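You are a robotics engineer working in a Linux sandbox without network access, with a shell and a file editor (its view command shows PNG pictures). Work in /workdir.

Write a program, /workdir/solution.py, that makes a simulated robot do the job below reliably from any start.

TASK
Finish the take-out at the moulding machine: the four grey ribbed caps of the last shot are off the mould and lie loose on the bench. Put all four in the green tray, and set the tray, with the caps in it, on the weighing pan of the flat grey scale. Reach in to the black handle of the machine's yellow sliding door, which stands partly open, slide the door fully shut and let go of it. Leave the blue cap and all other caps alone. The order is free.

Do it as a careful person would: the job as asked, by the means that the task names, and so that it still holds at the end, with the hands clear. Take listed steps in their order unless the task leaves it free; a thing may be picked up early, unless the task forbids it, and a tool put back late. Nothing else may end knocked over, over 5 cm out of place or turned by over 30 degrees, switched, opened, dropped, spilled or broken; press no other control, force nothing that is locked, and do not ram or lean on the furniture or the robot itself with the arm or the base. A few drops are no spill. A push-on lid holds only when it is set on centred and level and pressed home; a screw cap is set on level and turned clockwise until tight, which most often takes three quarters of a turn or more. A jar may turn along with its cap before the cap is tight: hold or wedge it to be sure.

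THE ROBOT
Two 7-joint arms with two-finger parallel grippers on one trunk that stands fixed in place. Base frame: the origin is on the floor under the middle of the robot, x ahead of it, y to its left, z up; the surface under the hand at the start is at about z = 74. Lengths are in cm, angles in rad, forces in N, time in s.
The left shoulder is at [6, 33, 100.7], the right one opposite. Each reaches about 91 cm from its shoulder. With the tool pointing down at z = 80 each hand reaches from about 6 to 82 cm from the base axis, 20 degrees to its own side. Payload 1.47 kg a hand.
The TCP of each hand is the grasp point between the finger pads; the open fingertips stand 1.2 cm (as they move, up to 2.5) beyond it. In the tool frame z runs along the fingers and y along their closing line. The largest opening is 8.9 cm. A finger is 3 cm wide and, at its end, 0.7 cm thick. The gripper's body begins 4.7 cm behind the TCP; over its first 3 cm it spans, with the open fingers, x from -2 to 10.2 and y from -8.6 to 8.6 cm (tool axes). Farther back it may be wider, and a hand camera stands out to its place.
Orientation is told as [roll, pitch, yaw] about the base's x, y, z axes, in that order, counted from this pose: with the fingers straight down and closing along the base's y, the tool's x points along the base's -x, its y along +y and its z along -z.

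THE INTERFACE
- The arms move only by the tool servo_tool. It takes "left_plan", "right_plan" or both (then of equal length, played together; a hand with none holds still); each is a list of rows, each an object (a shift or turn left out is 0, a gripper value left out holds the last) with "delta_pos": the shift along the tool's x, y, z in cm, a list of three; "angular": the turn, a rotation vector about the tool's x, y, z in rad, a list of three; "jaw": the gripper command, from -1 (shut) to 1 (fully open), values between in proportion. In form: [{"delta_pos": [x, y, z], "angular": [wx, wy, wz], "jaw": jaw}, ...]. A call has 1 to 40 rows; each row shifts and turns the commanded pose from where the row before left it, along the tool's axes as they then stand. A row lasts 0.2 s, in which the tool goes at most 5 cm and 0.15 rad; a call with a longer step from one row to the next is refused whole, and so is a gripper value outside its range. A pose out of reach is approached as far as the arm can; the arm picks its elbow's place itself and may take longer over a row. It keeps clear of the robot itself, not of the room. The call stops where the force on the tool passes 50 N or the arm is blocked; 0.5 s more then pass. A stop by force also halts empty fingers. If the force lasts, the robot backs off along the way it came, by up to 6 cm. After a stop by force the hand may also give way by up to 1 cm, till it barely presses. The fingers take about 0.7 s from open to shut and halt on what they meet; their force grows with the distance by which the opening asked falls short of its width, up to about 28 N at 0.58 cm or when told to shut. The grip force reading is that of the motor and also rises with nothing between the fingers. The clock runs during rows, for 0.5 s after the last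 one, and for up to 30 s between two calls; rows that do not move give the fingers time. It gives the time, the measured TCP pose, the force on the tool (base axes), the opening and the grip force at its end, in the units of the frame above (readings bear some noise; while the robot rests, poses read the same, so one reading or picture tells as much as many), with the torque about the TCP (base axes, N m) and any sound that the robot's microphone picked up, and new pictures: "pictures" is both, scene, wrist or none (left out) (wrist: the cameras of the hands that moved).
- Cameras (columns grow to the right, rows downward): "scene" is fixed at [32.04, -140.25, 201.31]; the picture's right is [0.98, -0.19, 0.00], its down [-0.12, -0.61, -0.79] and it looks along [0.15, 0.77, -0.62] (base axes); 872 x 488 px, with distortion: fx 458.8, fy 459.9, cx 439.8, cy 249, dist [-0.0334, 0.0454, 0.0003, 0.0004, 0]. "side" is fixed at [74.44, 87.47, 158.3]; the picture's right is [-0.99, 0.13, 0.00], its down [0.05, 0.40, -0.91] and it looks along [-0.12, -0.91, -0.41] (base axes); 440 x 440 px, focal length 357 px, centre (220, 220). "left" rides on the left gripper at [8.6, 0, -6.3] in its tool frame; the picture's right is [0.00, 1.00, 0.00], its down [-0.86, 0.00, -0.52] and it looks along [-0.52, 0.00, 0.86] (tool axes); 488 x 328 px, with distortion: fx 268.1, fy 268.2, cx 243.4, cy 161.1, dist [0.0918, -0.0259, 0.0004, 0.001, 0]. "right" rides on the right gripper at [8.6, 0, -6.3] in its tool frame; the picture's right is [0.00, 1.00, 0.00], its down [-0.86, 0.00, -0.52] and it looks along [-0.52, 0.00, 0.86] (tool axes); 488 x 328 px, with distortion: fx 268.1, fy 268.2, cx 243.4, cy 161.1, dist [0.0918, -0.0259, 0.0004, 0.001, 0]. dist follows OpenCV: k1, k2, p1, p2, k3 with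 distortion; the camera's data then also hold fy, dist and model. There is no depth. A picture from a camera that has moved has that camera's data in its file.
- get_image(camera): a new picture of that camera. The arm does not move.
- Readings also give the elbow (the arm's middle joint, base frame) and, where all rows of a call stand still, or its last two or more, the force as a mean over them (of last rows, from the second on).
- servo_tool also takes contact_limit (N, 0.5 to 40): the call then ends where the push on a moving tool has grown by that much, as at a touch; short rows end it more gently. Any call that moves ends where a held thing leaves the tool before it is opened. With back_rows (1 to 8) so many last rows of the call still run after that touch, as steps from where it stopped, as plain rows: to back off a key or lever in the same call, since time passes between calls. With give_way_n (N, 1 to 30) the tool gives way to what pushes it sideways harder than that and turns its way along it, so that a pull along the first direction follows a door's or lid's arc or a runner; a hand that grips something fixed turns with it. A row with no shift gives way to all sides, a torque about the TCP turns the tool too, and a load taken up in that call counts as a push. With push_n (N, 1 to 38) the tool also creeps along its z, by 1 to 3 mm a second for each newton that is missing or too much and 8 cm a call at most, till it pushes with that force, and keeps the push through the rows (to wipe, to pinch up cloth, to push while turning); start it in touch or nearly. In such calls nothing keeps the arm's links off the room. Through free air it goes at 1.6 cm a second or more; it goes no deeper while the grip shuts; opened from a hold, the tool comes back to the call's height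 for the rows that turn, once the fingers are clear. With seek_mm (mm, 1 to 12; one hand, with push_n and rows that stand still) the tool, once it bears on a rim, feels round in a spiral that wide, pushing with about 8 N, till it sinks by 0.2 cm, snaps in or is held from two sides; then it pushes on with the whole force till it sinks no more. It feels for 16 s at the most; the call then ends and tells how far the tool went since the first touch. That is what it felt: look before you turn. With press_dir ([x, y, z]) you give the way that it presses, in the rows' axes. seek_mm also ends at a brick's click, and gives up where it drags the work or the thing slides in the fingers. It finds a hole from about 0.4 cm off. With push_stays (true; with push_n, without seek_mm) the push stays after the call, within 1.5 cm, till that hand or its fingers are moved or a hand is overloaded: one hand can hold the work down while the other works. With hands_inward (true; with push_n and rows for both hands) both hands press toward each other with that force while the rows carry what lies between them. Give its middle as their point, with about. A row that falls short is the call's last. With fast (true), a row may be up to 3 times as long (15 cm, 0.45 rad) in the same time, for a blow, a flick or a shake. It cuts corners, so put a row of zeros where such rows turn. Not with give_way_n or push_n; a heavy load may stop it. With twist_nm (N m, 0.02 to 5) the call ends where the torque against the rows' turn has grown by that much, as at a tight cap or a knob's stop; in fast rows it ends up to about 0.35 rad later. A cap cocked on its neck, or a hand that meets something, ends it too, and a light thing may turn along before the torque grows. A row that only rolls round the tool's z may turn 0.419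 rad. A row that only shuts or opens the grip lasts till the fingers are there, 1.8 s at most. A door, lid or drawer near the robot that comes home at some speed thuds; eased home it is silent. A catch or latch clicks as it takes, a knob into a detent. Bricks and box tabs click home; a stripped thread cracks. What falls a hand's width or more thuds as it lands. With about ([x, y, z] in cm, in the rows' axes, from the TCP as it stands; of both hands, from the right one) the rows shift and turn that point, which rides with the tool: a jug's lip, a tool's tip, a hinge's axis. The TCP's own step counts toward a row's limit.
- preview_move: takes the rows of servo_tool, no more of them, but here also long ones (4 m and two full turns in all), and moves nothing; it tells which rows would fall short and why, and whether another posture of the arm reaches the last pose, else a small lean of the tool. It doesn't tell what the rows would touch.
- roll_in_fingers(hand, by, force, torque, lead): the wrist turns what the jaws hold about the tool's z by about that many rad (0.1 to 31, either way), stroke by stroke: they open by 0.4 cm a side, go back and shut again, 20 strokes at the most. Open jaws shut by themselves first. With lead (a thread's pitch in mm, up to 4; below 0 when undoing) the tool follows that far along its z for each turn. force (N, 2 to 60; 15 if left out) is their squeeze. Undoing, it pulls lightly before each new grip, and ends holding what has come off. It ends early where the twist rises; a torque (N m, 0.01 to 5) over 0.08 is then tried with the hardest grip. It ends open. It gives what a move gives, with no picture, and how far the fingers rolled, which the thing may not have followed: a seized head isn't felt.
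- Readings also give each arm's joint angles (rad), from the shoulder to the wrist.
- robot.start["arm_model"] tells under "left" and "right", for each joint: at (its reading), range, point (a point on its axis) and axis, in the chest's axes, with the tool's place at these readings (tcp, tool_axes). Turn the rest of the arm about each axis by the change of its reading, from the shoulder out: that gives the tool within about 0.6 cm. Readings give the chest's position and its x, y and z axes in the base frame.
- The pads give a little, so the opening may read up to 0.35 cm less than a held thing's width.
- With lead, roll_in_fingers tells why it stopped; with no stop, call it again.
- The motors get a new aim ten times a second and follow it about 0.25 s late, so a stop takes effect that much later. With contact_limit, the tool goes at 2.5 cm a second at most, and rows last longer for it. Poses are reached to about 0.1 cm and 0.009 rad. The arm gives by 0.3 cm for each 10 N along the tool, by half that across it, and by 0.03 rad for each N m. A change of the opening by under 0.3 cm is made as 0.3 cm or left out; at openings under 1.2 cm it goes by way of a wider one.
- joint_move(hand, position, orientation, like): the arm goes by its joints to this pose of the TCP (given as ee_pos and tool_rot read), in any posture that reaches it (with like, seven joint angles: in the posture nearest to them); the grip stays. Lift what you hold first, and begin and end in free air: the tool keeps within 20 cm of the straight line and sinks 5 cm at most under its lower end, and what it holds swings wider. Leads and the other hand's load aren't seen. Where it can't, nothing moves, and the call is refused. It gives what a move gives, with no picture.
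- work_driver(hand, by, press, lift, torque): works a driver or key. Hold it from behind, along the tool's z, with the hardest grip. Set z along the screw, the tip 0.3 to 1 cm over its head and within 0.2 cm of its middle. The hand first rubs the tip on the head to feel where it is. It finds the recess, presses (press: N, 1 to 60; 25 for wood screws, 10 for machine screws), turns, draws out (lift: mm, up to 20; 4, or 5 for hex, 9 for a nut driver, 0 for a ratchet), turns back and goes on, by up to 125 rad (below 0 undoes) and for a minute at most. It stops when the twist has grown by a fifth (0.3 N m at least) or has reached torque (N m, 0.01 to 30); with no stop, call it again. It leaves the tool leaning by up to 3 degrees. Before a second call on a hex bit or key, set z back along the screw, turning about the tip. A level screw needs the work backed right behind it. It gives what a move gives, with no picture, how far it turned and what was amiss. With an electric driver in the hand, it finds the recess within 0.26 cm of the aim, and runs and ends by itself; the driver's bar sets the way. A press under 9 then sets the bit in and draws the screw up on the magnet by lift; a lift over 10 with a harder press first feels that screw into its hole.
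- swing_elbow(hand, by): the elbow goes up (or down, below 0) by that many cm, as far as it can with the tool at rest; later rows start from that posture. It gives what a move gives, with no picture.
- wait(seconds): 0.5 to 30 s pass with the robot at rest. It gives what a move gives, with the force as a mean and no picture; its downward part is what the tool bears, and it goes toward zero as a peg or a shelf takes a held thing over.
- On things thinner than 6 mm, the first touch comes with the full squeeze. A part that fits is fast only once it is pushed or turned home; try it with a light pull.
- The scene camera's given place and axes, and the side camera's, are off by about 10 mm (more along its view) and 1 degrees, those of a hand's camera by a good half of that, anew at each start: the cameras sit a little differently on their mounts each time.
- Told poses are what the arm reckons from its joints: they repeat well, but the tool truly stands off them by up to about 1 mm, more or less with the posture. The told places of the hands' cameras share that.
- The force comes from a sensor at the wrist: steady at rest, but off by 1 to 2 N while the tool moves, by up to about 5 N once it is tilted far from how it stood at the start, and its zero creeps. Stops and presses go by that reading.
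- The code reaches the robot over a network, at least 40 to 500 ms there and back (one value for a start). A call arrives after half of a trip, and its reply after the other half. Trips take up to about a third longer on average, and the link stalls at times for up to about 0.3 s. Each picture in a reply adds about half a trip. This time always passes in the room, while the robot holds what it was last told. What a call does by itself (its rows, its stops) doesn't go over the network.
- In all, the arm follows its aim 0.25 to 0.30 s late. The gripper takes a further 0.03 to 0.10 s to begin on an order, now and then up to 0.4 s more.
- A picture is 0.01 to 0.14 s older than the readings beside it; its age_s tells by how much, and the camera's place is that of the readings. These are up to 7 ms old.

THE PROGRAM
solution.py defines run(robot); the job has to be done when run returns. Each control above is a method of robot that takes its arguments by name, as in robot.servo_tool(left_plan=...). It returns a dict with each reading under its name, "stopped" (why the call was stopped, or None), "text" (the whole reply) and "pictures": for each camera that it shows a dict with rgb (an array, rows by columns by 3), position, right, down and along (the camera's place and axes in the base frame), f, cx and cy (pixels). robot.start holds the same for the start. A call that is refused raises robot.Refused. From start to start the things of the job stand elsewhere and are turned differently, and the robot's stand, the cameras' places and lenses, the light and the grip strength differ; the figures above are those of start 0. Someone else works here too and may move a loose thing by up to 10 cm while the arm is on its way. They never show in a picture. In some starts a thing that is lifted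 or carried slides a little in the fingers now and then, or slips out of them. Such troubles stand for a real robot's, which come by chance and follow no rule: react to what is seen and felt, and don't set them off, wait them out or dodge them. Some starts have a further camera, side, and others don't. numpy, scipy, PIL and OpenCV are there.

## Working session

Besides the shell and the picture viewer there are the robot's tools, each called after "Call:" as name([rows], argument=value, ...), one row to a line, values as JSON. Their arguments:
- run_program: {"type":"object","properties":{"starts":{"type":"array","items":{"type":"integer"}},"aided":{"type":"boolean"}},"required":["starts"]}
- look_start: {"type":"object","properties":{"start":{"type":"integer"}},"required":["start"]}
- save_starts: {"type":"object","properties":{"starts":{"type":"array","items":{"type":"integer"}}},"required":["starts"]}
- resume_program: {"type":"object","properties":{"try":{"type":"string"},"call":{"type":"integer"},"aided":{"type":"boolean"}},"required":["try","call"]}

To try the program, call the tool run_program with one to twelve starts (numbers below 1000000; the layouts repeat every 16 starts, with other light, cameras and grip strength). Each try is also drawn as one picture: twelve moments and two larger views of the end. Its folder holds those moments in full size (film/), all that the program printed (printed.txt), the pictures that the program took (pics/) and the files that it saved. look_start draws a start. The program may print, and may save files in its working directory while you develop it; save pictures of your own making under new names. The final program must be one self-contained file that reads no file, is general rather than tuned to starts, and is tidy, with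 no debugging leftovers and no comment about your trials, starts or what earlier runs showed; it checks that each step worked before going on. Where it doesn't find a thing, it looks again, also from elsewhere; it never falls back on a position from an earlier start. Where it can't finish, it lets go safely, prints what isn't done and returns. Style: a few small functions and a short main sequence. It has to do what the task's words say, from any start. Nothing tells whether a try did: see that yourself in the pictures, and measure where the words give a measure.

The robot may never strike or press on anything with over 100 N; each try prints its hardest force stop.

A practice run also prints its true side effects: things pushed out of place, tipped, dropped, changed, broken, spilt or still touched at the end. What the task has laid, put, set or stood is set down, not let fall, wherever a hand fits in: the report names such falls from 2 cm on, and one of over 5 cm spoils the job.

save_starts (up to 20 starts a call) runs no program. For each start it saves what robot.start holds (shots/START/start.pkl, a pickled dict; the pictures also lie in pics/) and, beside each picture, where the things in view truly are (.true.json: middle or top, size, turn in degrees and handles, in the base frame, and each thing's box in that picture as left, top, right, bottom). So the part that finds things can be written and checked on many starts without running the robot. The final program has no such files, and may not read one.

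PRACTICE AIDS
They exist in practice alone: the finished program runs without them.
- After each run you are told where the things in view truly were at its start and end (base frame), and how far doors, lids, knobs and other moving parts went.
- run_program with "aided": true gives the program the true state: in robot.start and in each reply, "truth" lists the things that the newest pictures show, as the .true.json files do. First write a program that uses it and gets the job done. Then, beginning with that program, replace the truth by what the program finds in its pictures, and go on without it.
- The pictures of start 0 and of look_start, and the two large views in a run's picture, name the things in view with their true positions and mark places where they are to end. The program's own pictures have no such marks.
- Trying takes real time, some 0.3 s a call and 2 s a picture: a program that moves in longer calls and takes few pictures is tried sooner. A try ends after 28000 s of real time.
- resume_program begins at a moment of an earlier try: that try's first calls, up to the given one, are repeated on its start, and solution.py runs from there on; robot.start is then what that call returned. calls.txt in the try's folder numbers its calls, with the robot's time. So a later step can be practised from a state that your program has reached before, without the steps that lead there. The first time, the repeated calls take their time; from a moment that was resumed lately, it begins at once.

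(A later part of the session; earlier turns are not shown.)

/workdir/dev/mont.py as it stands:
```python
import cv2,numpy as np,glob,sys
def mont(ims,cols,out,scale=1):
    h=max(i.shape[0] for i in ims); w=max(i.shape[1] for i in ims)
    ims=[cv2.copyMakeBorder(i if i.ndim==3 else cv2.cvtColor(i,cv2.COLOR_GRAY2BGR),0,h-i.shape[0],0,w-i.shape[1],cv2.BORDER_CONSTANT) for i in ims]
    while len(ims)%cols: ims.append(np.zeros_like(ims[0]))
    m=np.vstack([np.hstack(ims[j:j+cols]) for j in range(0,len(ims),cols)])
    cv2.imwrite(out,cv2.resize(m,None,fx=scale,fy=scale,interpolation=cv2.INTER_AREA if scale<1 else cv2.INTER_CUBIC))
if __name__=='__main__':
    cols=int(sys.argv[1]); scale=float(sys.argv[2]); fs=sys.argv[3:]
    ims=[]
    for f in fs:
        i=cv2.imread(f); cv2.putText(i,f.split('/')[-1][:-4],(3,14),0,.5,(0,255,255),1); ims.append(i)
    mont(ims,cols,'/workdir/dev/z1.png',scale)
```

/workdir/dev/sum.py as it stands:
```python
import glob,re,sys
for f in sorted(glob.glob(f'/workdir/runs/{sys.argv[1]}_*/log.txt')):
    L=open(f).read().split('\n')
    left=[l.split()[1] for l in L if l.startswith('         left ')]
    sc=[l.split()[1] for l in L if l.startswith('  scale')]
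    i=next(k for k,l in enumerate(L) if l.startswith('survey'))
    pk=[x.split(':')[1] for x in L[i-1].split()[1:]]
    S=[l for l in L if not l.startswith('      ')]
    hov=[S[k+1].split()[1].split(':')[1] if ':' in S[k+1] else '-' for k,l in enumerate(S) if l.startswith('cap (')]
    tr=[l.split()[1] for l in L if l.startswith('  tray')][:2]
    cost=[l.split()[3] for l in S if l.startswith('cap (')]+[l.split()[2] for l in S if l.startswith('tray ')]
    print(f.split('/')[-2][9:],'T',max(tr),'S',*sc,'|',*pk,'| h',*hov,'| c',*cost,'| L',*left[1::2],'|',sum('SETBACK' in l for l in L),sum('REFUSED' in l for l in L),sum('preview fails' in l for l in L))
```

Call:
run_program(starts=[812,813,814,815,816,817,818,819,820,821,822,823])

```text
start 812: the program ran to its end; ended at 314 s after 160 calls; force stops 0; side effects: none; picture: runs/031_start812/film.png
truly, at the start (base frame, cm): moulded cap from the upper near mould core middle [27.8, -5.2, 75.3], turned -80.0 degrees; green cap tray middle [54.8, -2.2, 75.7], turned -52.0 degrees; moulded cap from the upper far mould core middle [43.5, -25.6, 75.3], turned -97.0 degrees; moulded cap from the lower near mould core middle [28.1, -41.6, 75.3], turned 98.0 degrees; moulded cap from the lower far mould core middle [39.5, -70.8, 75.3], turned -104.0 degrees; bench scale pan top [52.8, -57.0, 75.8], turned -90.0 degrees; yellow safety door middle [95.6, 23.6, 151.0], slid to 20.0 (shut 0.0, open 82.0)
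truly, at the end (base frame, cm): moulded cap from the upper near mould core middle [58.8, -64.5, 77.5], turned -165.0 degrees; green cap tray middle [54.4, -56.9, 77.5], turned -90.0 degrees; moulded cap from the upper far mould core middle [49.9, -49.6, 77.5], turned -101.0 degrees; moulded cap from the lower near mould core middle [58.9, -49.4, 77.5], turned 129.0 degrees; moulded cap from the lower far mould core middle [50.0, -64.4, 77.5], turned -62.0 degrees; bench scale pan top [52.8, -57.0, 75.8], turned -90.0 degrees; yellow safety door middle [95.6, 3.6, 151.0], slid to -0.0 (shut 0.0, open 82.0)
truly, parts that move: yellow safety door slides from 0 (shut) to 820 (open) mm: 200 at the start, -0 to 200 on the way, -0 at the end; mould open key slides from 0 (shut) to 2 (open) mm: -0 at the start, -0 to -0 on the way, -0 at the end; nozzle in key slides from 0 (shut) to 2 (open) mm: -0 at the start, -0 to -0 on the way, -0 at the end; semi-auto key slides from 0 (shut) to 2 (open) mm: -0 at the start, -0 to -0 on the way, -0 at the end; lube key slides from 0 (shut) to 2 (open) mm: -0 at the start, -0 to -0 on the way, -0 at the end; cycle start key slides from 0 (shut) to 2 (open) mm: -0 at the start, -0 to -0 on the way, -0 at the end; temperature minus key slides from 0 (shut) to 2 (open) mm: -0 at the start, -0 to -0 on the way, -0 at the end; dose minus key slides from 0 (shut) to 2 (open) mm: -0 at the start, -0 to -0 on the way, -0 at the end

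start 813: the program ran to its end; ended at 305 s after 160 calls; force stops 0; side effects: none; picture: runs/031_start813/film.png
truly, at the start (base frame, cm): moulded cap from the upper near mould core middle [37.6, 13.2, 75.3], turned 35.0 degrees; green cap tray middle [49.0, -15.0, 75.7], turned -90.0 degrees; moulded cap from the upper far mould core middle [29.3, -15.7, 75.3], turned 29.0 degrees; moulded cap from the lower near mould core middle [21.6, -28.2, 75.3], turned -87.0 degrees; moulded cap from the lower far mould core middle [29.5, -53.9, 75.3], turned 172.0 degrees; bench scale pan top [52.8, -47.0, 75.8], turned -90.0 degrees; yellow safety door middle [95.6, 33.6, 151.0], slid to 20.0 (shut 0.0, open 82.0)
truly, at the end (base frame, cm): moulded cap from the upper near mould core middle [59.1, -54.2, 77.5], turned 12.0 degrees; green cap tray middle [54.5, -47.1, 77.5], turned -90.0 degrees; moulded cap from the upper far mould core middle [59.1, -39.2, 77.5], turned 22.0 degrees; moulded cap from the lower near mould core middle [50.0, -53.9, 77.5], turned -132.0 degrees; moulded cap from the lower far mould core middle [49.8, -39.0, 77.5], turned -119.0 degrees; bench scale pan top [52.8, -47.0, 75.8], turned -90.0 degrees; yellow safety door middle [95.6, 13.6, 151.0], slid to -0.0 (shut 0.0, open 82.0)
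truly, parts that move: yellow safety door slides from 0 (shut) to 820 (open) mm: 200 at the start, 0 to 200.1 on the way, -0 at the end; mould open key slides from 0 (shut) to 2 (open) mm: -0 at the start, -0 to -0 on the way, -0 at the end; nozzle in key slides from 0 (shut) to 2 (open) mm: -0 at the start, -0 to -0 on the way, -0 at the end; semi-auto key slides from 0 (shut) to 2 (open) mm: -0 at the start, -0 to -0 on the way, -0 at the end; lube key slides from 0 (shut) to 2 (open) mm: -0 at the start, -0 to -0 on the way, -0 at the end; cycle start key slides from 0 (shut) to 2 (open) mm: -0 at the start, -0 to -0 on the way, -0 at the end; temperature minus key slides from 0 (shut) to 2 (open) mm: -0 at the start, -0 to -0 on the way, -0 at the end; dose minus key slides from 0 (shut) to 2 (open) mm: -0 at the start, -0 to -0 on the way, -0 at the end

start 814: the program ran to its end; ended at 350 s after 160 calls; force stops 0; side effects: none; picture: runs/031_start814/film.png
truly, at the start (base frame, cm): moulded cap from the upper near mould core middle [29.7, 5.6, 75.3], turned -139.0 degrees; green cap tray middle [49.4, -15.3, 75.7], turned 75.0 degrees; moulded cap from the upper far mould core middle [25.0, -5.6, 75.3], turned -83.0 degrees; moulded cap from the lower near mould core middle [41.7, -38.4, 75.3], turned 102.0 degrees; moulded cap from the lower far mould core middle [25.1, -51.9, 75.3], turned -71.0 degrees; bench scale pan top [52.8, -52.0, 75.8], turned -90.0 degrees; yellow safety door middle [95.6, 28.6, 151.0], slid to 20.0 (shut 0.0, open 82.0)
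truly, at the end (base frame, cm): moulded cap from the upper near mould core middle [49.8, -59.2, 77.5], turned -157.0 degrees; green cap tray middle [54.5, -51.9, 77.5], turned 91.0 degrees; moulded cap from the upper far mould core middle [58.8, -58.9, 77.5], turned -101.0 degrees; moulded cap from the lower near mould core middle [49.4, -44.3, 77.5], turned -163.0 degrees; moulded cap from the lower far mould core middle [58.2, -44.1, 77.5], turned 14.0 degrees; bench scale pan top [52.8, -52.0, 75.8], turned -90.0 degrees; yellow safety door middle [95.6, 8.6, 151.0], slid to -0.0 (shut 0.0, open 82.0)
truly, parts that move: yellow safety door slides from 0 (shut) to 820 (open) mm: 200 at the start, 0 to 200 on the way, -0 at the end; mould open key slides from 0 (shut) to 2 (open) mm: -0 at the start, -0 to -0 on the way, -0 at the end; nozzle in key slides from 0 (shut) to 2 (open) mm: -0 at the start, -0 to -0 on the way, -0 at the end; semi-auto key slides from 0 (shut) to 2 (open) mm: -0 at the start, -0 to -0 on the way, -0 at the end; lube key slides from 0 (shut) to 2 (open) mm: -0 at the start, -0 to -0 on the way, -0 at the end; cycle start key slides from 0 (shut) to 2 (open) mm: -0 at the start, -0 to -0 on the way, -0 at the end; temperature minus key slides from 0 (shut) to 2 (open) mm: -0 at the start, -0 to -0 on the way, -0 at the end; dose minus key slides from 0 (shut) to 2 (open) mm: -0 at the start, -0 to -0 on the way, -0 at the end

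start 815: the program ran to its end; ended at 355 s after 169 calls; force stops 0; side effects: none; picture: runs/031_start815/film.png
truly, at the start (base frame, cm): moulded cap from the upper near mould core middle [22.5, 43.5, 75.3], turned -6.0 degrees; green cap tray middle [44.2, 34.5, 75.7], turned -75.0 degrees; moulded cap from the upper far mould core middle [24.5, 29.8, 75.3], turned 120.0 degrees; moulded cap from the lower near mould core middle [20.6, 16.5, 75.3], turned -81.0 degrees; moulded cap from the lower far mould core middle [25.1, -12.6, 75.3], turned 103.0 degrees; bench scale pan top [52.8, 3.0, 75.8], turned -90.0 degrees; yellow safety door middle [95.6, 83.6, 151.0], slid to 20.0 (shut 0.0, open 82.0)
truly, at the end (base frame, cm): moulded cap from the upper near mould core middle [50.0, -4.4, 77.5], turned 1.0 degrees; green cap tray middle [54.5, 2.9, 77.5], turned -90.0 degrees; moulded cap from the upper far mould core middle [59.0, -4.1, 77.5], turned 82.0 degrees; moulded cap from the lower near mould core middle [50.0, 10.7, 77.5], turned 6.0 degrees; moulded cap from the lower far mould core middle [59.3, 10.5, 77.5], turned 167.0 degrees; bench scale pan top [52.8, 3.0, 75.8], turned -90.0 degrees; yellow safety door middle [95.6, 63.6, 151.0], slid to -0.0 (shut 0.0, open 82.0)
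truly, parts that move: yellow safety door slides from 0 (shut) to 820 (open) mm: 200 at the start, -0 to 200 on the way, -0 at the end; mould open key slides from 0 (shut) to 2 (open) mm: -0 at the start, -0 to -0 on the way, -0 at the end; nozzle in key slides from 0 (shut) to 2 (open) mm: -0 at the start, -0 to -0 on the way, -0 at the end; semi-auto key slides from 0 (shut) to 2 (open) mm: -0 at the start, -0 to -0 on the way, -0 at the end; lube key slides from 0 (shut) to 2 (open) mm: -0 at the start, -0 to -0 on the way, -0 at the end; cycle start key slides from 0 (shut) to 2 (open) mm: -0 at the start, -0 to -0 on the way, -0 at the end; temperature minus key slides from 0 (shut) to 2 (open) mm: -0 at the start, -0 to -0 on the way, -0 at the end; dose minus key slides from 0 (shut) to 2 (open) mm: -0 at the start, -0 to -0 on the way, -0 at the end
bring_cap: a finger met something on its way down

start 816: the program ran to its end; ended at 372 s after 208 calls; force stops 0; side effects: none; picture: runs/031_start816/film.png
truly, at the start (base frame, cm): moulded cap from the upper near mould core middle [21.4, -24.4, 75.3], turned -103.0 degrees; green cap tray middle [65.3, -9.1, 75.7], turned 171.0 degrees; moulded cap from the upper far mould core middle [33.0, -46.6, 75.3], turned -151.0 degrees; moulded cap from the lower near mould core middle [39.1, -23.7, 75.3], turned 122.0 degrees; moulded cap from the lower far mould core middle [26.8, -63.6, 75.3], turned -29.0 degrees; bench scale pan top [52.8, -57.0, 75.8], turned -90.0 degrees; yellow safety door middle [95.6, 23.6, 151.0], slid to 20.0 (shut 0.0, open 82.0)
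truly, at the end (base frame, cm): moulded cap from the upper near mould core middle [52.5, -49.5, 77.5], turned 142.0 degrees; green cap tray middle [55.1, -56.5, 77.5], turned 90.0 degrees; moulded cap from the upper far mould core middle [60.3, -49.6, 77.5], turned -163.0 degrees; moulded cap from the lower near mould core middle [51.7, -64.2, 77.5], turned 65.0 degrees; moulded cap from the lower far mould core middle [60.4, -64.7, 77.5], turned -6.0 degrees; bench scale pan top [52.8, -57.0, 75.8], turned -90.0 degrees; yellow safety door middle [95.6, 3.6, 151.0], slid to 0.0 (shut 0.0, open 82.0)
truly, parts that move: yellow safety door slides from 0 (shut) to 820 (open) mm: 200 at the start, -0 to 200 on the way, 0 at the end; dose minus key slides from 0 (shut) to 2 (open) mm: -0 at the start, -0 to -0 on the way, -0 at the end; speed page key slides from 0 (shut) to 2 (open) mm: -0 at the start, -0 to -0 on the way, -0 at the end; temp page key slides from 0 (shut) to 2 (open) mm: -0 at the start, -0 to -0 on the way, -0 at the end; emergency stop button slides from 0 (shut) to 6 (open) mm: 0 at the start, 0 to 0 on the way, 0 at the end; count page key slides from 0 (shut) to 2 (open) mm: -0 at the start, -0 to -0 on the way, -0 at the end; power off button slides from 0 (shut) to 3 (open) mm: -0 at the start, -0 to -0 on the way, -0 at the end; speed minus key slides from 0 (shut) to 2 (open) mm: -0 at the start, -0 to -0 on the way, -0 at the end
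clear_bench: stopped in row 6 (right hand): the held thing left the tool; the commanded pose is now the measured one

start 817: the program ran to its end; ended at 349 s after 152 calls; force stops 0; side effects: none; picture: runs/031_start817/film.png
truly, at the start (base frame, cm): moulded cap from the upper near mould core middle [22.5, 50.4, 75.3], turned 144.0 degrees; green cap tray middle [50.7, 42.2, 75.7], turned 71.0 degrees; moulded cap from the upper far mould core middle [22.4, 29.4, 75.3], turned -68.0 degrees; moulded cap from the lower near mould core middle [51.0, 18.9, 75.3], turned -7.0 degrees; moulded cap from the lower far mould core middle [39.4, -18.4, 75.3], turned -142.0 degrees; bench scale pan top [52.8, 3.0, 75.8], turned -90.0 degrees; yellow safety door middle [95.6, 83.6, 151.0], slid to 20.0 (shut 0.0, open 82.0)
truly, at the end (base frame, cm): moulded cap from the upper near mould core middle [58.3, -4.4, 77.5], turned 128.0 degrees; green cap tray middle [54.3, 3.1, 77.5], turned 89.0 degrees; moulded cap from the upper far mould core middle [58.7, 10.5, 77.5], turned -28.0 degrees; moulded cap from the lower near mould core middle [49.4, -4.1, 77.5], turned 56.0 degrees; moulded cap from the lower far mould core middle [49.7, 10.8, 77.5], turned -68.0 degrees; bench scale pan top [52.8, 3.0, 75.8], turned -90.0 degrees; yellow safety door middle [95.6, 63.6, 151.0], slid to -0.0 (shut 0.0, open 82.0)
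truly, parts that move: yellow safety door slides from 0 (shut) to 820 (open) mm: 200 at the start, 0 to 200 on the way, -0 at the end; nozzle in key slides from 0 (shut) to 2 (open) mm: -0 at the start, -0 to -0 on the way, -0 at the end; semi-auto key slides from 0 (shut) to 2 (open) mm: -0 at the start, -0 to -0 on the way, -0 at the end; lube key slides from 0 (shut) to 2 (open) mm: -0 at the start, -0 to -0 on the way, -0 at the end; temperature minus key slides from 0 (shut) to 2 (open) mm: -0 at the start, -0 to -0 on the way, -0 at the end; dose minus key slides from 0 (shut) to 2 (open) mm: -0 at the start, -0 to -0 on the way, -0 at the end; speed page key slides from 0 (shut) to 2 (open) mm: -0 at the start, -0 to -0 on the way, -0 at the end; lamp key slides from 0 (shut) to 2 (open) mm: -0 at the start, -0 to -0 on the way, -0 at the end

start 818: the program ran to its end; ended at 310 s after 160 calls; force stops 0; side effects: none; picture: runs/031_start818/film.png
truly, at the start (base frame, cm): moulded cap from the upper near mould core middle [33.2, -16.1, 75.3], turned 78.0 degrees; green cap tray middle [49.0, -15.0, 75.7], turned -90.0 degrees; moulded cap from the upper far mould core middle [21.0, -21.1, 75.3], turned -145.0 degrees; moulded cap from the lower near mould core middle [33.9, -36.8, 75.3], turned -90.0 degrees; moulded cap from the lower far mould core middle [21.1, -43.9, 75.3], turned 121.0 degrees; bench scale pan top [52.8, -47.0, 75.8], turned -90.0 degrees; yellow safety door middle [95.6, 33.6, 151.0], slid to 20.0 (shut 0.0, open 82.0)
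truly, at the end (base frame, cm): moulded cap from the upper near mould core middle [58.6, -39.4, 77.5], turned 90.0 degrees; green cap tray middle [54.3, -47.0, 77.5], turned -90.0 degrees; moulded cap from the upper far mould core middle [58.9, -54.4, 77.5], turned -157.0 degrees; moulded cap from the lower near mould core middle [49.7, -39.5, 77.5], turned -56.0 degrees; moulded cap from the lower far mould core middle [49.8, -54.6, 77.5], turned -170.0 degrees; bench scale pan top [52.8, -47.0, 75.8], turned -90.0 degrees; yellow safety door middle [95.6, 13.6, 151.0], slid to -0.0 (shut 0.0, open 82.0)
truly, parts that move: yellow safety door slides from 0 (shut) to 820 (open) mm: 200 at the start, -0 to 200 on the way, -0 at the end; mould open key slides from 0 (shut) to 2 (open) mm: -0 at the start, -0 to -0 on the way, -0 at the end; nozzle in key slides from 0 (shut) to 2 (open) mm: -0 at the start, -0 to -0 on the way, -0 at the end; semi-auto key slides from 0 (shut) to 2 (open) mm: -0 at the start, -0 to -0 on the way, -0 at the end; lube key slides from 0 (shut) to 2 (open) mm: -0 at the start, -0 to -0 on the way, -0 at the end; cycle start key slides from 0 (shut) to 2 (open) mm: -0 at the start, -0 to -0 on the way, -0 at the end; temperature minus key slides from 0 (shut) to 2 (open) mm: -0 at the start, -0 to -0 on the way, -0 at the end; dose minus key slides from 0 (shut) to 2 (open) mm: -0 at the start, -0 to -0 on the way, -0 at the end

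start 819: the program ran to its end; ended at 324 s after 161 calls; force stops 0; side effects: none; picture: runs/031_start819/film.png
truly, at the start (base frame, cm): moulded cap from the upper near mould core middle [35.0, 7.5, 75.3], turned -142.0 degrees; green cap tray middle [45.1, -14.4, 75.7], turned 178.0 degrees; moulded cap from the upper far mould core middle [23.0, -15.3, 75.3], turned -94.0 degrees; moulded cap from the lower near mould core middle [47.3, -38.3, 75.3], turned -54.0 degrees; moulded cap from the lower far mould core middle [27.5, -47.7, 75.3], turned -171.0 degrees; bench scale pan top [52.8, -52.0, 75.8], turned -90.0 degrees; yellow safety door middle [95.6, 28.6, 151.0], slid to 20.0 (shut 0.0, open 82.0)
truly, at the end (base frame, cm): moulded cap from the upper near mould core middle [49.9, -59.8, 77.5], turned 127.0 degrees; green cap tray middle [54.5, -52.3, 77.5], turned 90.0 degrees; moulded cap from the upper far mould core middle [58.9, -59.7, 77.5], turned -135.0 degrees; moulded cap from the lower near mould core middle [49.9, -44.6, 77.5], turned -14.0 degrees; moulded cap from the lower far mould core middle [58.8, -44.8, 77.5], turned -167.0 degrees; bench scale pan top [52.8, -52.0, 75.8], turned -90.0 degrees; yellow safety door middle [95.6, 8.6, 151.0], slid to -0.0 (shut 0.0, open 82.0)
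truly, parts that move: yellow safety door slides from 0 (shut) to 820 (open) mm: 200 at the start, -0 to 200 on the way, -0 at the end; mould open key slides from 0 (shut) to 2 (open) mm: -0 at the start, -0 to -0 on the way, -0 at the end; nozzle in key slides from 0 (shut) to 2 (open) mm: -0 at the start, -0 to -0 on the way, -0 at the end; semi-auto key slides from 0 (shut) to 2 (open) mm: -0 at the start, -0 to -0 on the way, -0 at the end; lube key slides from 0 (shut) to 2 (open) mm: -0 at the start, -0 to -0 on the way, -0 at the end; cycle start key slides from 0 (shut) to 2 (open) mm: -0 at the start, -0 to -0 on the way, -0 at the end; temperature minus key slides from 0 (shut) to 2 (open) mm: -0 at the start, -0 to -0 on the way, -0 at the end; dose minus key slides from 0 (shut) to 2 (open) mm: -0 at the start, -0 to -0 on the way, -0 at the end

start 820: the program ran to its end; ended at 291 s after 160 calls; force stops 0; side effects: none; picture: runs/031_start820/film.png
truly, at the start (base frame, cm): moulded cap from the upper near mould core middle [21.0, -17.7, 75.3], turned 162.0 degrees; green cap tray middle [49.0, -20.0, 75.7], turned -90.0 degrees; moulded cap from the upper far mould core middle [31.0, -29.9, 75.3], turned -116.0 degrees; moulded cap from the lower near mould core middle [29.4, -18.6, 75.3], turned 172.0 degrees; moulded cap from the lower far mould core middle [25.7, -50.9, 75.3], turned -52.0 degrees; bench scale pan top [52.8, -52.0, 75.8], turned -90.0 degrees; yellow safety door middle [95.6, 28.6, 151.0], slid to 20.0 (shut 0.0, open 82.0)
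truly, at the end (base frame, cm): moulded cap from the upper near mould core middle [50.1, -59.9, 77.5], turned 81.0 degrees; green cap tray middle [54.8, -52.1, 77.5], turned -90.0 degrees; moulded cap from the upper far mould core middle [59.3, -45.1, 77.5], turned -95.0 degrees; moulded cap from the lower near mould core middle [59.2, -60.0, 77.5], turned 138.0 degrees; moulded cap from the lower far mould core middle [50.4, -45.0, 77.5], turned 16.0 degrees; bench scale pan top [52.8, -52.0, 75.8], turned -90.0 degrees; yellow safety door middle [95.6, 8.6, 151.0], slid to 0.0 (shut 0.0, open 82.0)
truly, parts that move: yellow safety door slides from 0 (shut) to 820 (open) mm: 200 at the start, -0 to 200 on the way, 0 at the end; mould open key slides from 0 (shut) to 2 (open) mm: -0 at the start, -0 to -0 on the way, -0 at the end; nozzle in key slides from 0 (shut) to 2 (open) mm: -0 at the start, -0 to -0 on the way, -0 at the end; semi-auto key slides from 0 (shut) to 2 (open) mm: -0 at the start, -0 to -0 on the way, -0 at the end; lube key slides from 0 (shut) to 2 (open) mm: -0 at the start, -0 to -0 on the way, -0 at the end; cycle start key slides from 0 (shut) to 2 (open) mm: -0 at the start, -0 to -0 on the way, -0 at the end; temperature minus key slides from 0 (shut) to 2 (open) mm: -0 at the start, -0 to -0 on the way, -0 at the end; dose minus key slides from 0 (shut) to 2 (open) mm: -0 at the start, -0 to -0 on the way, -0 at the end

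start 821: the program ran to its end; ended at 280 s after 152 calls; force stops 0; side effects: none; picture: runs/031_start821/film.png
truly, at the start (base frame, cm): moulded cap from the upper near mould core middle [30.7, 55.0, 75.3], turned -48.0 degrees; green cap tray middle [50.8, 28.3, 75.7], turned 84.0 degrees; moulded cap from the upper far mould core middle [28.1, 38.8, 75.3], turned 46.0 degrees; moulded cap from the lower near mould core middle [26.7, 28.9, 75.3], turned -126.0 degrees; moulded cap from the lower far mould core middle [35.0, -1.2, 75.3], turned 81.0 degrees; bench scale pan top [52.8, 3.0, 75.8], turned -90.0 degrees; yellow safety door middle [95.6, 83.6, 151.0], slid to 20.0 (shut 0.0, open 82.0)
truly, at the end (base frame, cm): moulded cap from the upper near mould core middle [58.9, -4.8, 77.5], turned -89.0 degrees; green cap tray middle [54.6, 2.8, 77.5], turned 89.0 degrees; moulded cap from the upper far mould core middle [49.9, -4.5, 77.5], turned 6.0 degrees; moulded cap from the lower near mould core middle [59.4, 10.2, 77.5], turned -110.0 degrees; moulded cap from the lower far mould core middle [50.1, 10.6, 77.5], turned 97.0 degrees; bench scale pan top [52.8, 3.0, 75.8], turned -90.0 degrees; yellow safety door middle [95.6, 63.6, 151.0], slid to 0.0 (shut 0.0, open 82.0)
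truly, parts that move: yellow safety door slides from 0 (shut) to 820 (open) mm: 200 at the start, -0 to 200 on the way, 0 at the end; mould open key slides from 0 (shut) to 2 (open) mm: -0 at the start, -0 to -0 on the way, -0 at the end; nozzle in key slides from 0 (shut) to 2 (open) mm: -0 at the start, -0 to -0 on the way, -0 at the end; semi-auto key slides from 0 (shut) to 2 (open) mm: -0 at the start, -0 to -0 on the way, -0 at the end; lube key slides from 0 (shut) to 2 (open) mm: -0 at the start, -0 to -0 on the way, -0 at the end; cycle start key slides from 0 (shut) to 2 (open) mm: -0 at the start, -0 to -0 on the way, -0 at the end; temperature minus key slides from 0 (shut) to 2 (open) mm: -0 at the start, -0 to -0 on the way, -0 at the end; dose minus key slides from 0 (shut) to 2 (open) mm: -0 at the start, -0 to -0 on the way, -0 at the end

start 822: the program ran to its end; ended at 414 s after 199 calls; force stops 0; side effects: none; picture: runs/031_start822/film.png
truly, at the start (base frame, cm): moulded cap from the upper near mould core middle [27.7, 49.7, 75.3], turned -15.0 degrees; green cap tray middle [49.0, 35.0, 75.7], turned -90.0 degrees; moulded cap from the upper far mould core middle [28.6, 13.9, 75.3], turned -111.0 degrees; moulded cap from the lower near mould core middle [34.5, -3.7, 75.3], turned 64.0 degrees; moulded cap from the lower far mould core middle [21.4, 3.8, 75.3], turned 55.0 degrees; bench scale pan top [52.8, 3.0, 75.8], turned -90.0 degrees; yellow safety door middle [95.6, 83.6, 151.0], slid to 20.0 (shut 0.0, open 82.0)
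truly, at the end (base frame, cm): moulded cap from the upper near mould core middle [60.2, -4.1, 77.5], turned -48.0 degrees; green cap tray middle [55.0, 3.2, 77.5], turned -90.0 degrees; moulded cap from the upper far mould core middle [60.0, 11.0, 77.5], turned -72.0 degrees; moulded cap from the lower near mould core middle [51.3, 11.3, 77.5], turned 123.0 degrees; moulded cap from the lower far mould core middle [51.6, -4.0, 77.5], turned 144.0 degrees; bench scale pan top [52.8, 3.0, 75.8], turned -90.0 degrees; yellow safety door middle [95.6, 63.6, 151.0], slid to 0.0 (shut 0.0, open 82.0)
truly, parts that move: yellow safety door slides from 0 (shut) to 820 (open) mm: 200 at the start, 0 to 200 on the way, 0 at the end; lube key slides from 0 (shut) to 2 (open) mm: -0 at the start, -0 to -0 on the way, -0 at the end; temperature minus key slides from 0 (shut) to 2 (open) mm: -0 at the start, -0 to -0 on the way, -0 at the end; dose minus key slides from 0 (shut) to 2 (open) mm: -0 at the start, -0 to -0 on the way, -0 at the end; speed page key slides from 0 (shut) to 2 (open) mm: -0 at the start, -0 to -0 on the way, -0 at the end; temp page key slides from 0 (shut) to 2 (open) mm: -0 at the start, -0 to -0 on the way, -0 at the end; emergency stop button slides from 0 (shut) to 6 (open) mm: 0 at the start, 0 to 0 on the way, 0 at the end; power off button slides from 0 (shut) to 3 (open) mm: -0 at the start, -0 to -0 on the way, -0 at the end
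clear_bench: stopped in row 6 (left hand): the held thing left the tool; the commanded pose is now the measured one

start 823: the program ran to its end; ended at 299 s after 160 calls; force stops 0; side effects: none; picture: runs/031_start823/film.png
truly, at the start (base frame, cm): moulded cap from the upper near mould core middle [32.7, -10.9, 75.3], turned 7.0 degrees; green cap tray middle [63.8, -0.3, 75.7], turned -53.0 degrees; moulded cap from the upper far mould core middle [26.3, -28.5, 75.3], turned 145.0 degrees; moulded cap from the lower near mould core middle [23.2, -45.8, 75.3], turned -164.0 degrees; moulded cap from the lower far mould core middle [41.2, -35.5, 75.3], turned -35.0 degrees; bench scale pan top [52.8, -52.0, 75.8], turned -90.0 degrees; yellow safety door middle [95.6, 28.6, 151.0], slid to 20.0 (shut 0.0, open 82.0)
truly, at the end (base frame, cm): moulded cap from the upper near mould core middle [49.8, -59.2, 77.5], turned -65.0 degrees; green cap tray middle [54.4, -52.0, 77.5], turned -90.0 degrees; moulded cap from the upper far mould core middle [49.9, -44.2, 77.5], turned 130.0 degrees; moulded cap from the lower near mould core middle [56.9, -46.4, 77.5], turned -167.0 degrees; moulded cap from the lower far mould core middle [59.1, -59.4, 77.5], turned -38.0 degrees; bench scale pan top [52.8, -52.0, 75.8], turned -90.0 degrees; yellow safety door middle [95.6, 8.6, 151.0], slid to -0.0 (shut 0.0, open 82.0)
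truly, parts that move: yellow safety door slides from 0 (shut) to 820 (open) mm: 200 at the start, 0 to 200 on the way, -0 at the end; mould open key slides from 0 (shut) to 2 (open) mm: -0 at the start, -0 to -0 on the way, -0 at the end; nozzle in key slides from 0 (shut) to 2 (open) mm: -0 at the start, -0 to -0 on the way, -0 at the end; semi-auto key slides from 0 (shut) to 2 (open) mm: -0 at the start, -0 to -0 on the way, -0 at the end; lube key slides from 0 (shut) to 2 (open) mm: -0 at the start, -0 to -0 on the way, -0 at the end; cycle start key slides from 0 (shut) to 2 (open) mm: -0 at the start, -0 to -0 on the way, -0 at the end; temperature minus key slides from 0 (shut) to 2 (open) mm: -0 at the start, -0 to -0 on the way, -0 at the end; dose minus key slides from 0 (shut) to 2 (open) mm: -0 at the start, -0 to -0 on the way, -0 at the end
```

```bash
cd /workdir && ls runs/031_start815; sed -n '1,3p' runs/031_start815/calls.txt | cut -c1-300; grep -n -i "stopp\|left the tool\|contact" runs/031_start815/calls.txt | cut -c1-260 | head -30; ls runs/031_start815/pics | grep png | tr '\n' ' '
```

```text
calls.txt
film
film.png
pics
printed.txt
solution.py
1 3.2 s joint_move
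2 4.5 s wait
3 9.0 s joint_move
000_left.png 000_right.png 000_scene.png 000_side.png 009_left.png 013_left.png 018_left.png 020_left.png 025_left.png 027_left.png 043_left.png 045_left.png 050_left.png 053_left.png 058_left.png 060_left.png 068_right.png 070_right.png 075_right.png 077_right.png 083_left.png 088_left.png 096_left.png 101_left.png 105_left.png 121_left.png 126_left.png 139_left.png 143_left.png 156_left.png 160_left.png 173_left.png 177_left.png 180_left.png 184_left.png 197_left.png 200_left.png 
```

View /workdir/runs/031_start815/film.png

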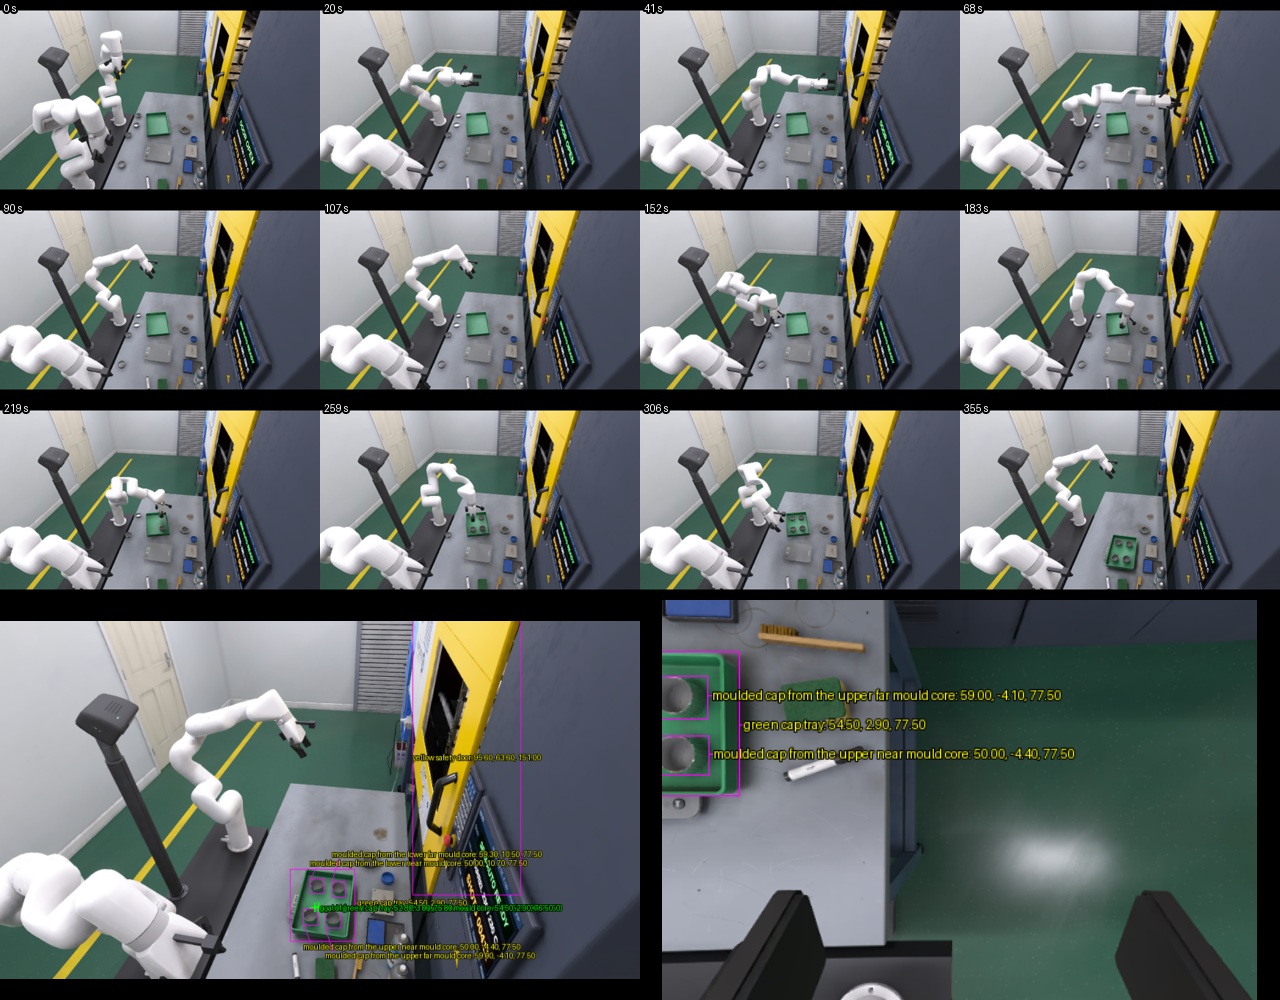

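```bash
cd /workdir && cp solution.py dev/final_v1.py && python3 dev/mont.py 3 0.9 runs/031_start815/pics/{083,088,096,101,105,121}_left.png && cp dev/master.py solution.py
```

```text
(no output)
```

View /workdir/dev/z1.png

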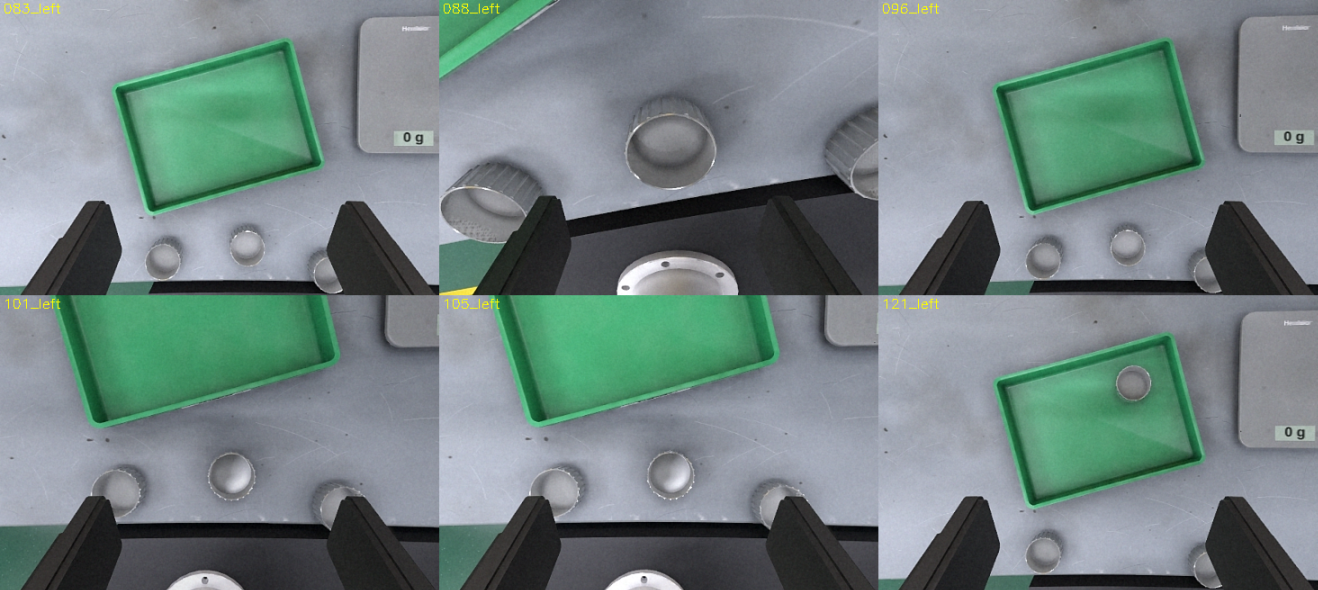

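Call:
run_program(starts=[815,816,822])

```text
start 815: the program ran to its end; ended at 350 s after 169 calls; force stops 0; side effects: none; picture: runs/032_start815/film.png
truly, at the start (base frame, cm): moulded cap from the upper near mould core middle [22.5, 43.5, 75.3], turned -6.0 degrees; green cap tray middle [44.2, 34.5, 75.7], turned -75.0 degrees; moulded cap from the upper far mould core middle [24.5, 29.8, 75.3], turned 120.0 degrees; moulded cap from the lower near mould core middle [20.6, 16.5, 75.3], turned -81.0 degrees; moulded cap from the lower far mould core middle [25.1, -12.6, 75.3], turned 103.0 degrees; bench scale pan top [52.8, 3.0, 75.8], turned -90.0 degrees; yellow safety door middle [95.6, 83.6, 151.0], slid to 20.0 (shut 0.0, open 82.0)
truly, at the end (base frame, cm): moulded cap from the upper near mould core middle [59.5, -4.3, 77.5], turned -33.0 degrees; green cap tray middle [54.8, 3.1, 77.5], turned -90.0 degrees; moulded cap from the upper far mould core middle [59.2, 10.9, 77.5], turned 116.0 degrees; moulded cap from the lower near mould core middle [50.5, -4.1, 77.5], turned -27.0 degrees; moulded cap from the lower far mould core middle [50.5, 10.9, 77.5], turned -158.0 degrees; bench scale pan top [52.8, 3.0, 75.8], turned -90.0 degrees; yellow safety door middle [95.6, 63.6, 151.0], slid to -0.0 (shut 0.0, open 82.0)
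truly, parts that move: yellow safety door slides from 0 (shut) to 820 (open) mm: 200 at the start, -0 to 200 on the way, -0 at the end; mould open key slides from 0 (shut) to 2 (open) mm: -0 at the start, -0 to -0 on the way, -0 at the end; nozzle in key slides from 0 (shut) to 2 (open) mm: -0 at the start, -0 to -0 on the way, -0 at the end; semi-auto key slides from 0 (shut) to 2 (open) mm: -0 at the start, -0 to -0 on the way, -0 at the end; lube key slides from 0 (shut) to 2 (open) mm: -0 at the start, -0 to -0 on the way, -0 at the end; cycle start key slides from 0 (shut) to 2 (open) mm: -0 at the start, -0 to -0 on the way, -0 at the end; temperature minus key slides from 0 (shut) to 2 (open) mm: -0 at the start, -0 to -0 on the way, -0 at the end; dose minus key slides from 0 (shut) to 2 (open) mm: -0 at the start, -0 to -0 on the way, -0 at the end
bring_cap: a finger met something on its way down

start 816: the program ran to its end; ended at 304 s after 161 calls; force stops 0; side effects: none; picture: runs/032_start816/film.png
truly, at the start (base frame, cm): moulded cap from the upper near mould core middle [21.4, -24.4, 75.3], turned -103.0 degrees; green cap tray middle [65.3, -9.1, 75.7], turned 171.0 degrees; moulded cap from the upper far mould core middle [33.0, -46.6, 75.3], turned -151.0 degrees; moulded cap from the lower near mould core middle [39.1, -23.7, 75.3], turned 122.0 degrees; moulded cap from the lower far mould core middle [26.8, -63.6, 75.3], turned -29.0 degrees; bench scale pan top [52.8, -57.0, 75.8], turned -90.0 degrees; yellow safety door middle [95.6, 23.6, 151.0], slid to 20.0 (shut 0.0, open 82.0)
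truly, at the end (base frame, cm): moulded cap from the upper near mould core middle [51.0, -49.3, 77.5], turned 142.0 degrees; green cap tray middle [55.0, -56.3, 77.5], turned 90.0 degrees; moulded cap from the upper far mould core middle [59.6, -49.2, 77.5], turned -164.0 degrees; moulded cap from the lower near mould core middle [50.6, -64.2, 77.5], turned 63.0 degrees; moulded cap from the lower far mould core middle [59.6, -64.1, 77.5], turned -3.0 degrees; bench scale pan top [52.8, -57.0, 75.8], turned -90.0 degrees; yellow safety door middle [95.6, 3.6, 151.0], slid to -0.0 (shut 0.0, open 82.0)
truly, parts that move: yellow safety door slides from 0 (shut) to 820 (open) mm: 200 at the start, -0 to 200 on the way, -0 at the end; dose minus key slides from 0 (shut) to 2 (open) mm: -0 at the start, -0 to -0 on the way, -0 at the end; speed page key slides from 0 (shut) to 2 (open) mm: -0 at the start, -0 to -0 on the way, -0 at the end; temp page key slides from 0 (shut) to 2 (open) mm: -0 at the start, -0 to -0 on the way, -0 at the end; emergency stop button slides from 0 (shut) to 6 (open) mm: 0 at the start, 0 to 0 on the way, 0 at the end; count page key slides from 0 (shut) to 2 (open) mm: -0 at the start, -0 to -0 on the way, -0 at the end; power off button slides from 0 (shut) to 3 (open) mm: -0 at the start, -0 to -0 on the way, -0 at the end; speed minus key slides from 0 (shut) to 2 (open) mm: -0 at the start, -0 to -0 on the way, -0 at the end

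start 822: the program ran to its end; ended at 328 s after 152 calls; force stops 0; side effects: none; picture: runs/032_start822/film.png
truly, at the start (base frame, cm): moulded cap from the upper near mould core middle [27.7, 49.7, 75.3], turned -15.0 degrees; green cap tray middle [49.0, 35.0, 75.7], turned -90.0 degrees; moulded cap from the upper far mould core middle [28.6, 13.9, 75.3], turned -111.0 degrees; moulded cap from the lower near mould core middle [34.5, -3.7, 75.3], turned 64.0 degrees; moulded cap from the lower far mould core middle [21.4, 3.8, 75.3], turned 55.0 degrees; bench scale pan top [52.8, 3.0, 75.8], turned -90.0 degrees; yellow safety door middle [95.6, 83.6, 151.0], slid to 20.0 (shut 0.0, open 82.0)
truly, at the end (base frame, cm): moulded cap from the upper near mould core middle [59.7, -4.3, 77.5], turned -49.0 degrees; green cap tray middle [55.0, 3.0, 77.5], turned -90.0 degrees; moulded cap from the upper far mould core middle [60.0, 10.7, 77.5], turned -77.0 degrees; moulded cap from the lower near mould core middle [50.7, 10.7, 77.5], turned 121.0 degrees; moulded cap from the lower far mould core middle [50.9, -4.2, 77.5], turned 136.0 degrees; bench scale pan top [52.8, 3.0, 75.8], turned -90.0 degrees; yellow safety door middle [95.6, 63.6, 151.0], slid to 0.0 (shut 0.0, open 82.0)
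truly, parts that move: yellow safety door slides from 0 (shut) to 820 (open) mm: 200 at the start, -0 to 200 on the way, 0 at the end; lube key slides from 0 (shut) to 2 (open) mm: -0 at the start, -0 to -0 on the way, -0 at the end; temperature minus key slides from 0 (shut) to 2 (open) mm: -0 at the start, -0 to -0 on the way, -0 at the end; dose minus key slides from 0 (shut) to 2 (open) mm: -0 at the start, -0 to -0 on the way, -0 at the end; speed page key slides from 0 (shut) to 2 (open) mm: -0 at the start, -0 to -0 on the way, -0 at the end; temp page key slides from 0 (shut) to 2 (open) mm: -0 at the start, -0 to -0 on the way, -0 at the end; emergency stop button slides from 0 (shut) to 6 (open) mm: 0 at the start, 0 to 0 on the way, 0 at the end; power off button slides from 0 (shut) to 3 (open) mm: -0 at the start, -0 to -0 on the way, -0 at the end
```

```bash
cd /workdir && awk '/^cap /{f=1} f' runs/032_start815/log.txt | cut -c1-260 | sed -n '1,16p'; for s in 816 822; do echo == $s; awk '/^tray /{f=1} f' runs/032_start$s/log.txt | cut -c1-230 | grep -v "err " | sed -n '1p;6,12p'; done; python3 dev/sum.py 032; echo; grep -h "^         left" runs/0{16,21,30}_*/log.txt | awk '{print $2}' | sort -n | uniq -c | awk '{printf "%s:%s ",$2,$1}'
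```

```text
cap (24.8+30j) left 1.0 [2.9 0. ] [50.5 28.7 77.   2.9  0. ]
       140.5 left [ 37.13  34.96 107.19   3.14   0.55] 8.17 [-0.7, 0.0, 0.0] [-0.6 -1.1  0.3  2.7  0.6  1.1 -0.5]  
       143.4 left [24.77 30.01 83.08  2.9  -0.  ] 8.17 [0.7, -0.2, -0.2] [-0.1 -1.   0.4  3.1  0.4  1.  -0.4]  
         err [-0.03  0.01 -0.1   0.   -0.  ]
  peaks 24.4+29.8j:0.46
       145.4 left [24.44 29.82 83.24  2.89  0.  ] 8.17 [0.8, -0.1, 0.0] [-0.1 -1.   0.4  3.2  0.4  1.  -0.4]  
         err [ 0.04  0.02  0.06 -0.01  0.  ]
       146.9 left [24.46 29.8  82.83  2.89  0.  ] 8.17 [0.8, -0.1, -0.2] [-0.1 -1.   0.4  3.2  0.4  1.  -0.3]  
         left 6.15
SETBACK bring_cap: a finger met something on its way down
       148.2 left [24.47 29.8  82.83  2.9   0.  ] 8.88 [0.7, 0.0, -0.2] [-0.1 -1.   0.4  3.2  0.4  1.  -0.3]  
       149.8 left [24.38 29.88 91.98  2.9   0.  ] 8.88 [0.7, -0.2, -0.5] [-0.2 -1.2  0.3  2.9  0.3  1.3 -0.4]  
       151.4 left [ 37.1   34.86 107.17   3.14   0.55] 8.88 [-0.1, -0.1, -0.2] [-0.6 -1.1  0.3  2.7  0.6  1.1 -0.5]  
       152.7 left [ 37.13  34.81 107.15   3.14   0.55] 8.88 [-0.7, 0.0, -0.5] [-0.6 -1.1  0.3  2.7  0.6  1.1 -0.5]  
  tray 0.96 (44.2+34.8j) 105.5 74.0
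  tray 0.76 (44.2+35j) 105.5 75.8
== 816
tray right 1.7 [ 64.28 -18.99  77.3    2.99   0.  ] [ 44.7  -56.8   81.8    1.57   0.  ]
       275.6 right [ 64.35 -18.99  77.35   2.99   0.  ] 3.04 [-0.3, -0.2, 0.3] [ 0.2  0.7  0.   1.7 -0.   0.8  0.4]  
         left 0.05
       276.9 right [ 64.35 -19.    77.35   2.99   0.  ] 0.29 [0.1, -0.5, 0.3] [ 0.2  0.7  0.   1.7 -0.   0.8  0.4]  
       285.3 right [ 44.72 -56.81  81.92   1.57   0.  ] 0.29 [-0.3, -0.4, -2.0] [-0.1  0.2 -0.4  2.3  0.1  0.7  0.9]  
       288.2 right [ 44.7  -56.8   79.19   1.57   0.  ] 0.29 [-0.8, -0.3, -1.0] [-0.1  0.3 -0.4  2.3  0.2  0.6  0.9] stopped in row 12 (right hand): the force on the tool changed by as much as was asked; the commanded pose now  
         left 3.19
       289.2 right [ 44.73 -56.82  79.08   1.57   0.  ] 1.88 [-0.4, -0.4, 0.2] [-0.1  0.3 -0.4  2.3  0.2  0.6  0.9]  
== 822
tray left 0.9 [39.1  35.2  77.3   1.57  0.  ] [44.5   3.2  81.8   1.57  0.  ]
       298.6 left [39.07 35.22 77.34  1.57  0.  ] 2.97 [0.0, -0.1, 0.4] [-0.6 -0.   0.5  2.7  0.   0.4 -1.7]  
         left 0.04
       300.1 left [39.05 35.22 77.32  1.57  0.  ] 0.28 [-0.5, -0.3, 0.5] [-0.6 -0.   0.5  2.7  0.   0.4 -1.7]  
       305.1 left [44.51  3.26 81.77  1.57  0.  ] 0.31 [0.3, 0.1, -2.1] [-0.1  0.4  0.8  2.2 -0.4  0.8 -0.6]  
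       308.3 left [44.51  3.09 79.1   1.57 -0.  ] 0.28 [0.1, -0.4, 0.6] [-0.   0.4  0.7  2.2 -0.4  0.7 -0.6] stopped in row 12 (left hand): the force on the tool changed by as much as was asked; the commanded pose now l 
         left 3.1
       309.5 left [44.43  3.15 79.13  1.57 -0.  ] 1.88 [0.1, -0.1, 0.3] [-0.   0.4  0.7  2.2 -0.4  0.7 -0.6]  
815 T 0.89 S 0.56 0.78 0.49 | 0.72 0.69 0.64 0.61 | h 0.46 - 0.43 0.51 0.51 | c 1.0 1.7 0.6 1.4 1.3 0.9 | L 0.03 0.13 -0.12 0.17 -0.05 | 1 2 0
816 T 0.64 S 0.86 0.91 0.56 | 0.79 0.64 0.59 0.52 | h 0.53 0.49 0.57 0.66 | c 0.6 3.0 2.0 2.7 1.7 | L 0.79 1.14 1.14 1.05 3.19 | 0 0 0
822 T 0.89 S 0.67 0.85 0.52 | 0.75 0.72 0.71 0.69 | h 0.50 0.48 0.50 0.50 | c 0.1 0.2 0.3 1.1 0.9 | L 1.08 1.13 1.17 1.07 3.1 | 0 0 0

-0.16:1 -0.15:4 -0.14:6 -0.13:4 -0.12:4 -0.11:4 -0.1:8 -0.09:6 -0.08:9 -0.07:8 -0.06:14 -0.05:12 -0.04:6 -0.03:7 -0.02:6 -0.01:3 0.01:2 0.02:4 0.03:4 0.04:3 0.05:5 0.06:6 0.07:1 0.08:5 0.09:5 0.1:8 0.11:10 0.12:7 0.13:2 0.14:3 0.15:5 0.16:2 0.17:3 0.18:1 0.19:1 0.21:1 0.22:1 0.55:1 0.56:1 0.64:1 0.65:1 0.7:1 0.71:1 0.73:1 0.75:1 0.78:1 0.94:1 0.96:2 0.97:2 0.99:1 1.0:3 1.01:4 1.02:3 1.03:1 1.04:2 1.05:5 1.06:3 1.07:5 1.08:9 1.09:7 1.1:9 1.11:16 1.12:13 1.13:12 1.14:5 1.15:5 1.16:1 1.17:2 1.18:2 1.19:4 1.2:3 1.21:3 1.22:4 1.23:3 1.24:1 1.25:1 1.26:1 1.28:1 1.29:1 2.98:1 2.99:2 3.03:2 3.04:1 3.05:1 3.07:2 3.08:3 3.09:3 3.12:1 3.13:1 3.14:2 3.17:3 3.19:1 3.2:1 3.21:2 3.22:3 3.24:1 3.3:1 3.53:1 3.71:1 3.78:1 3.83:1 3.95:1 
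```

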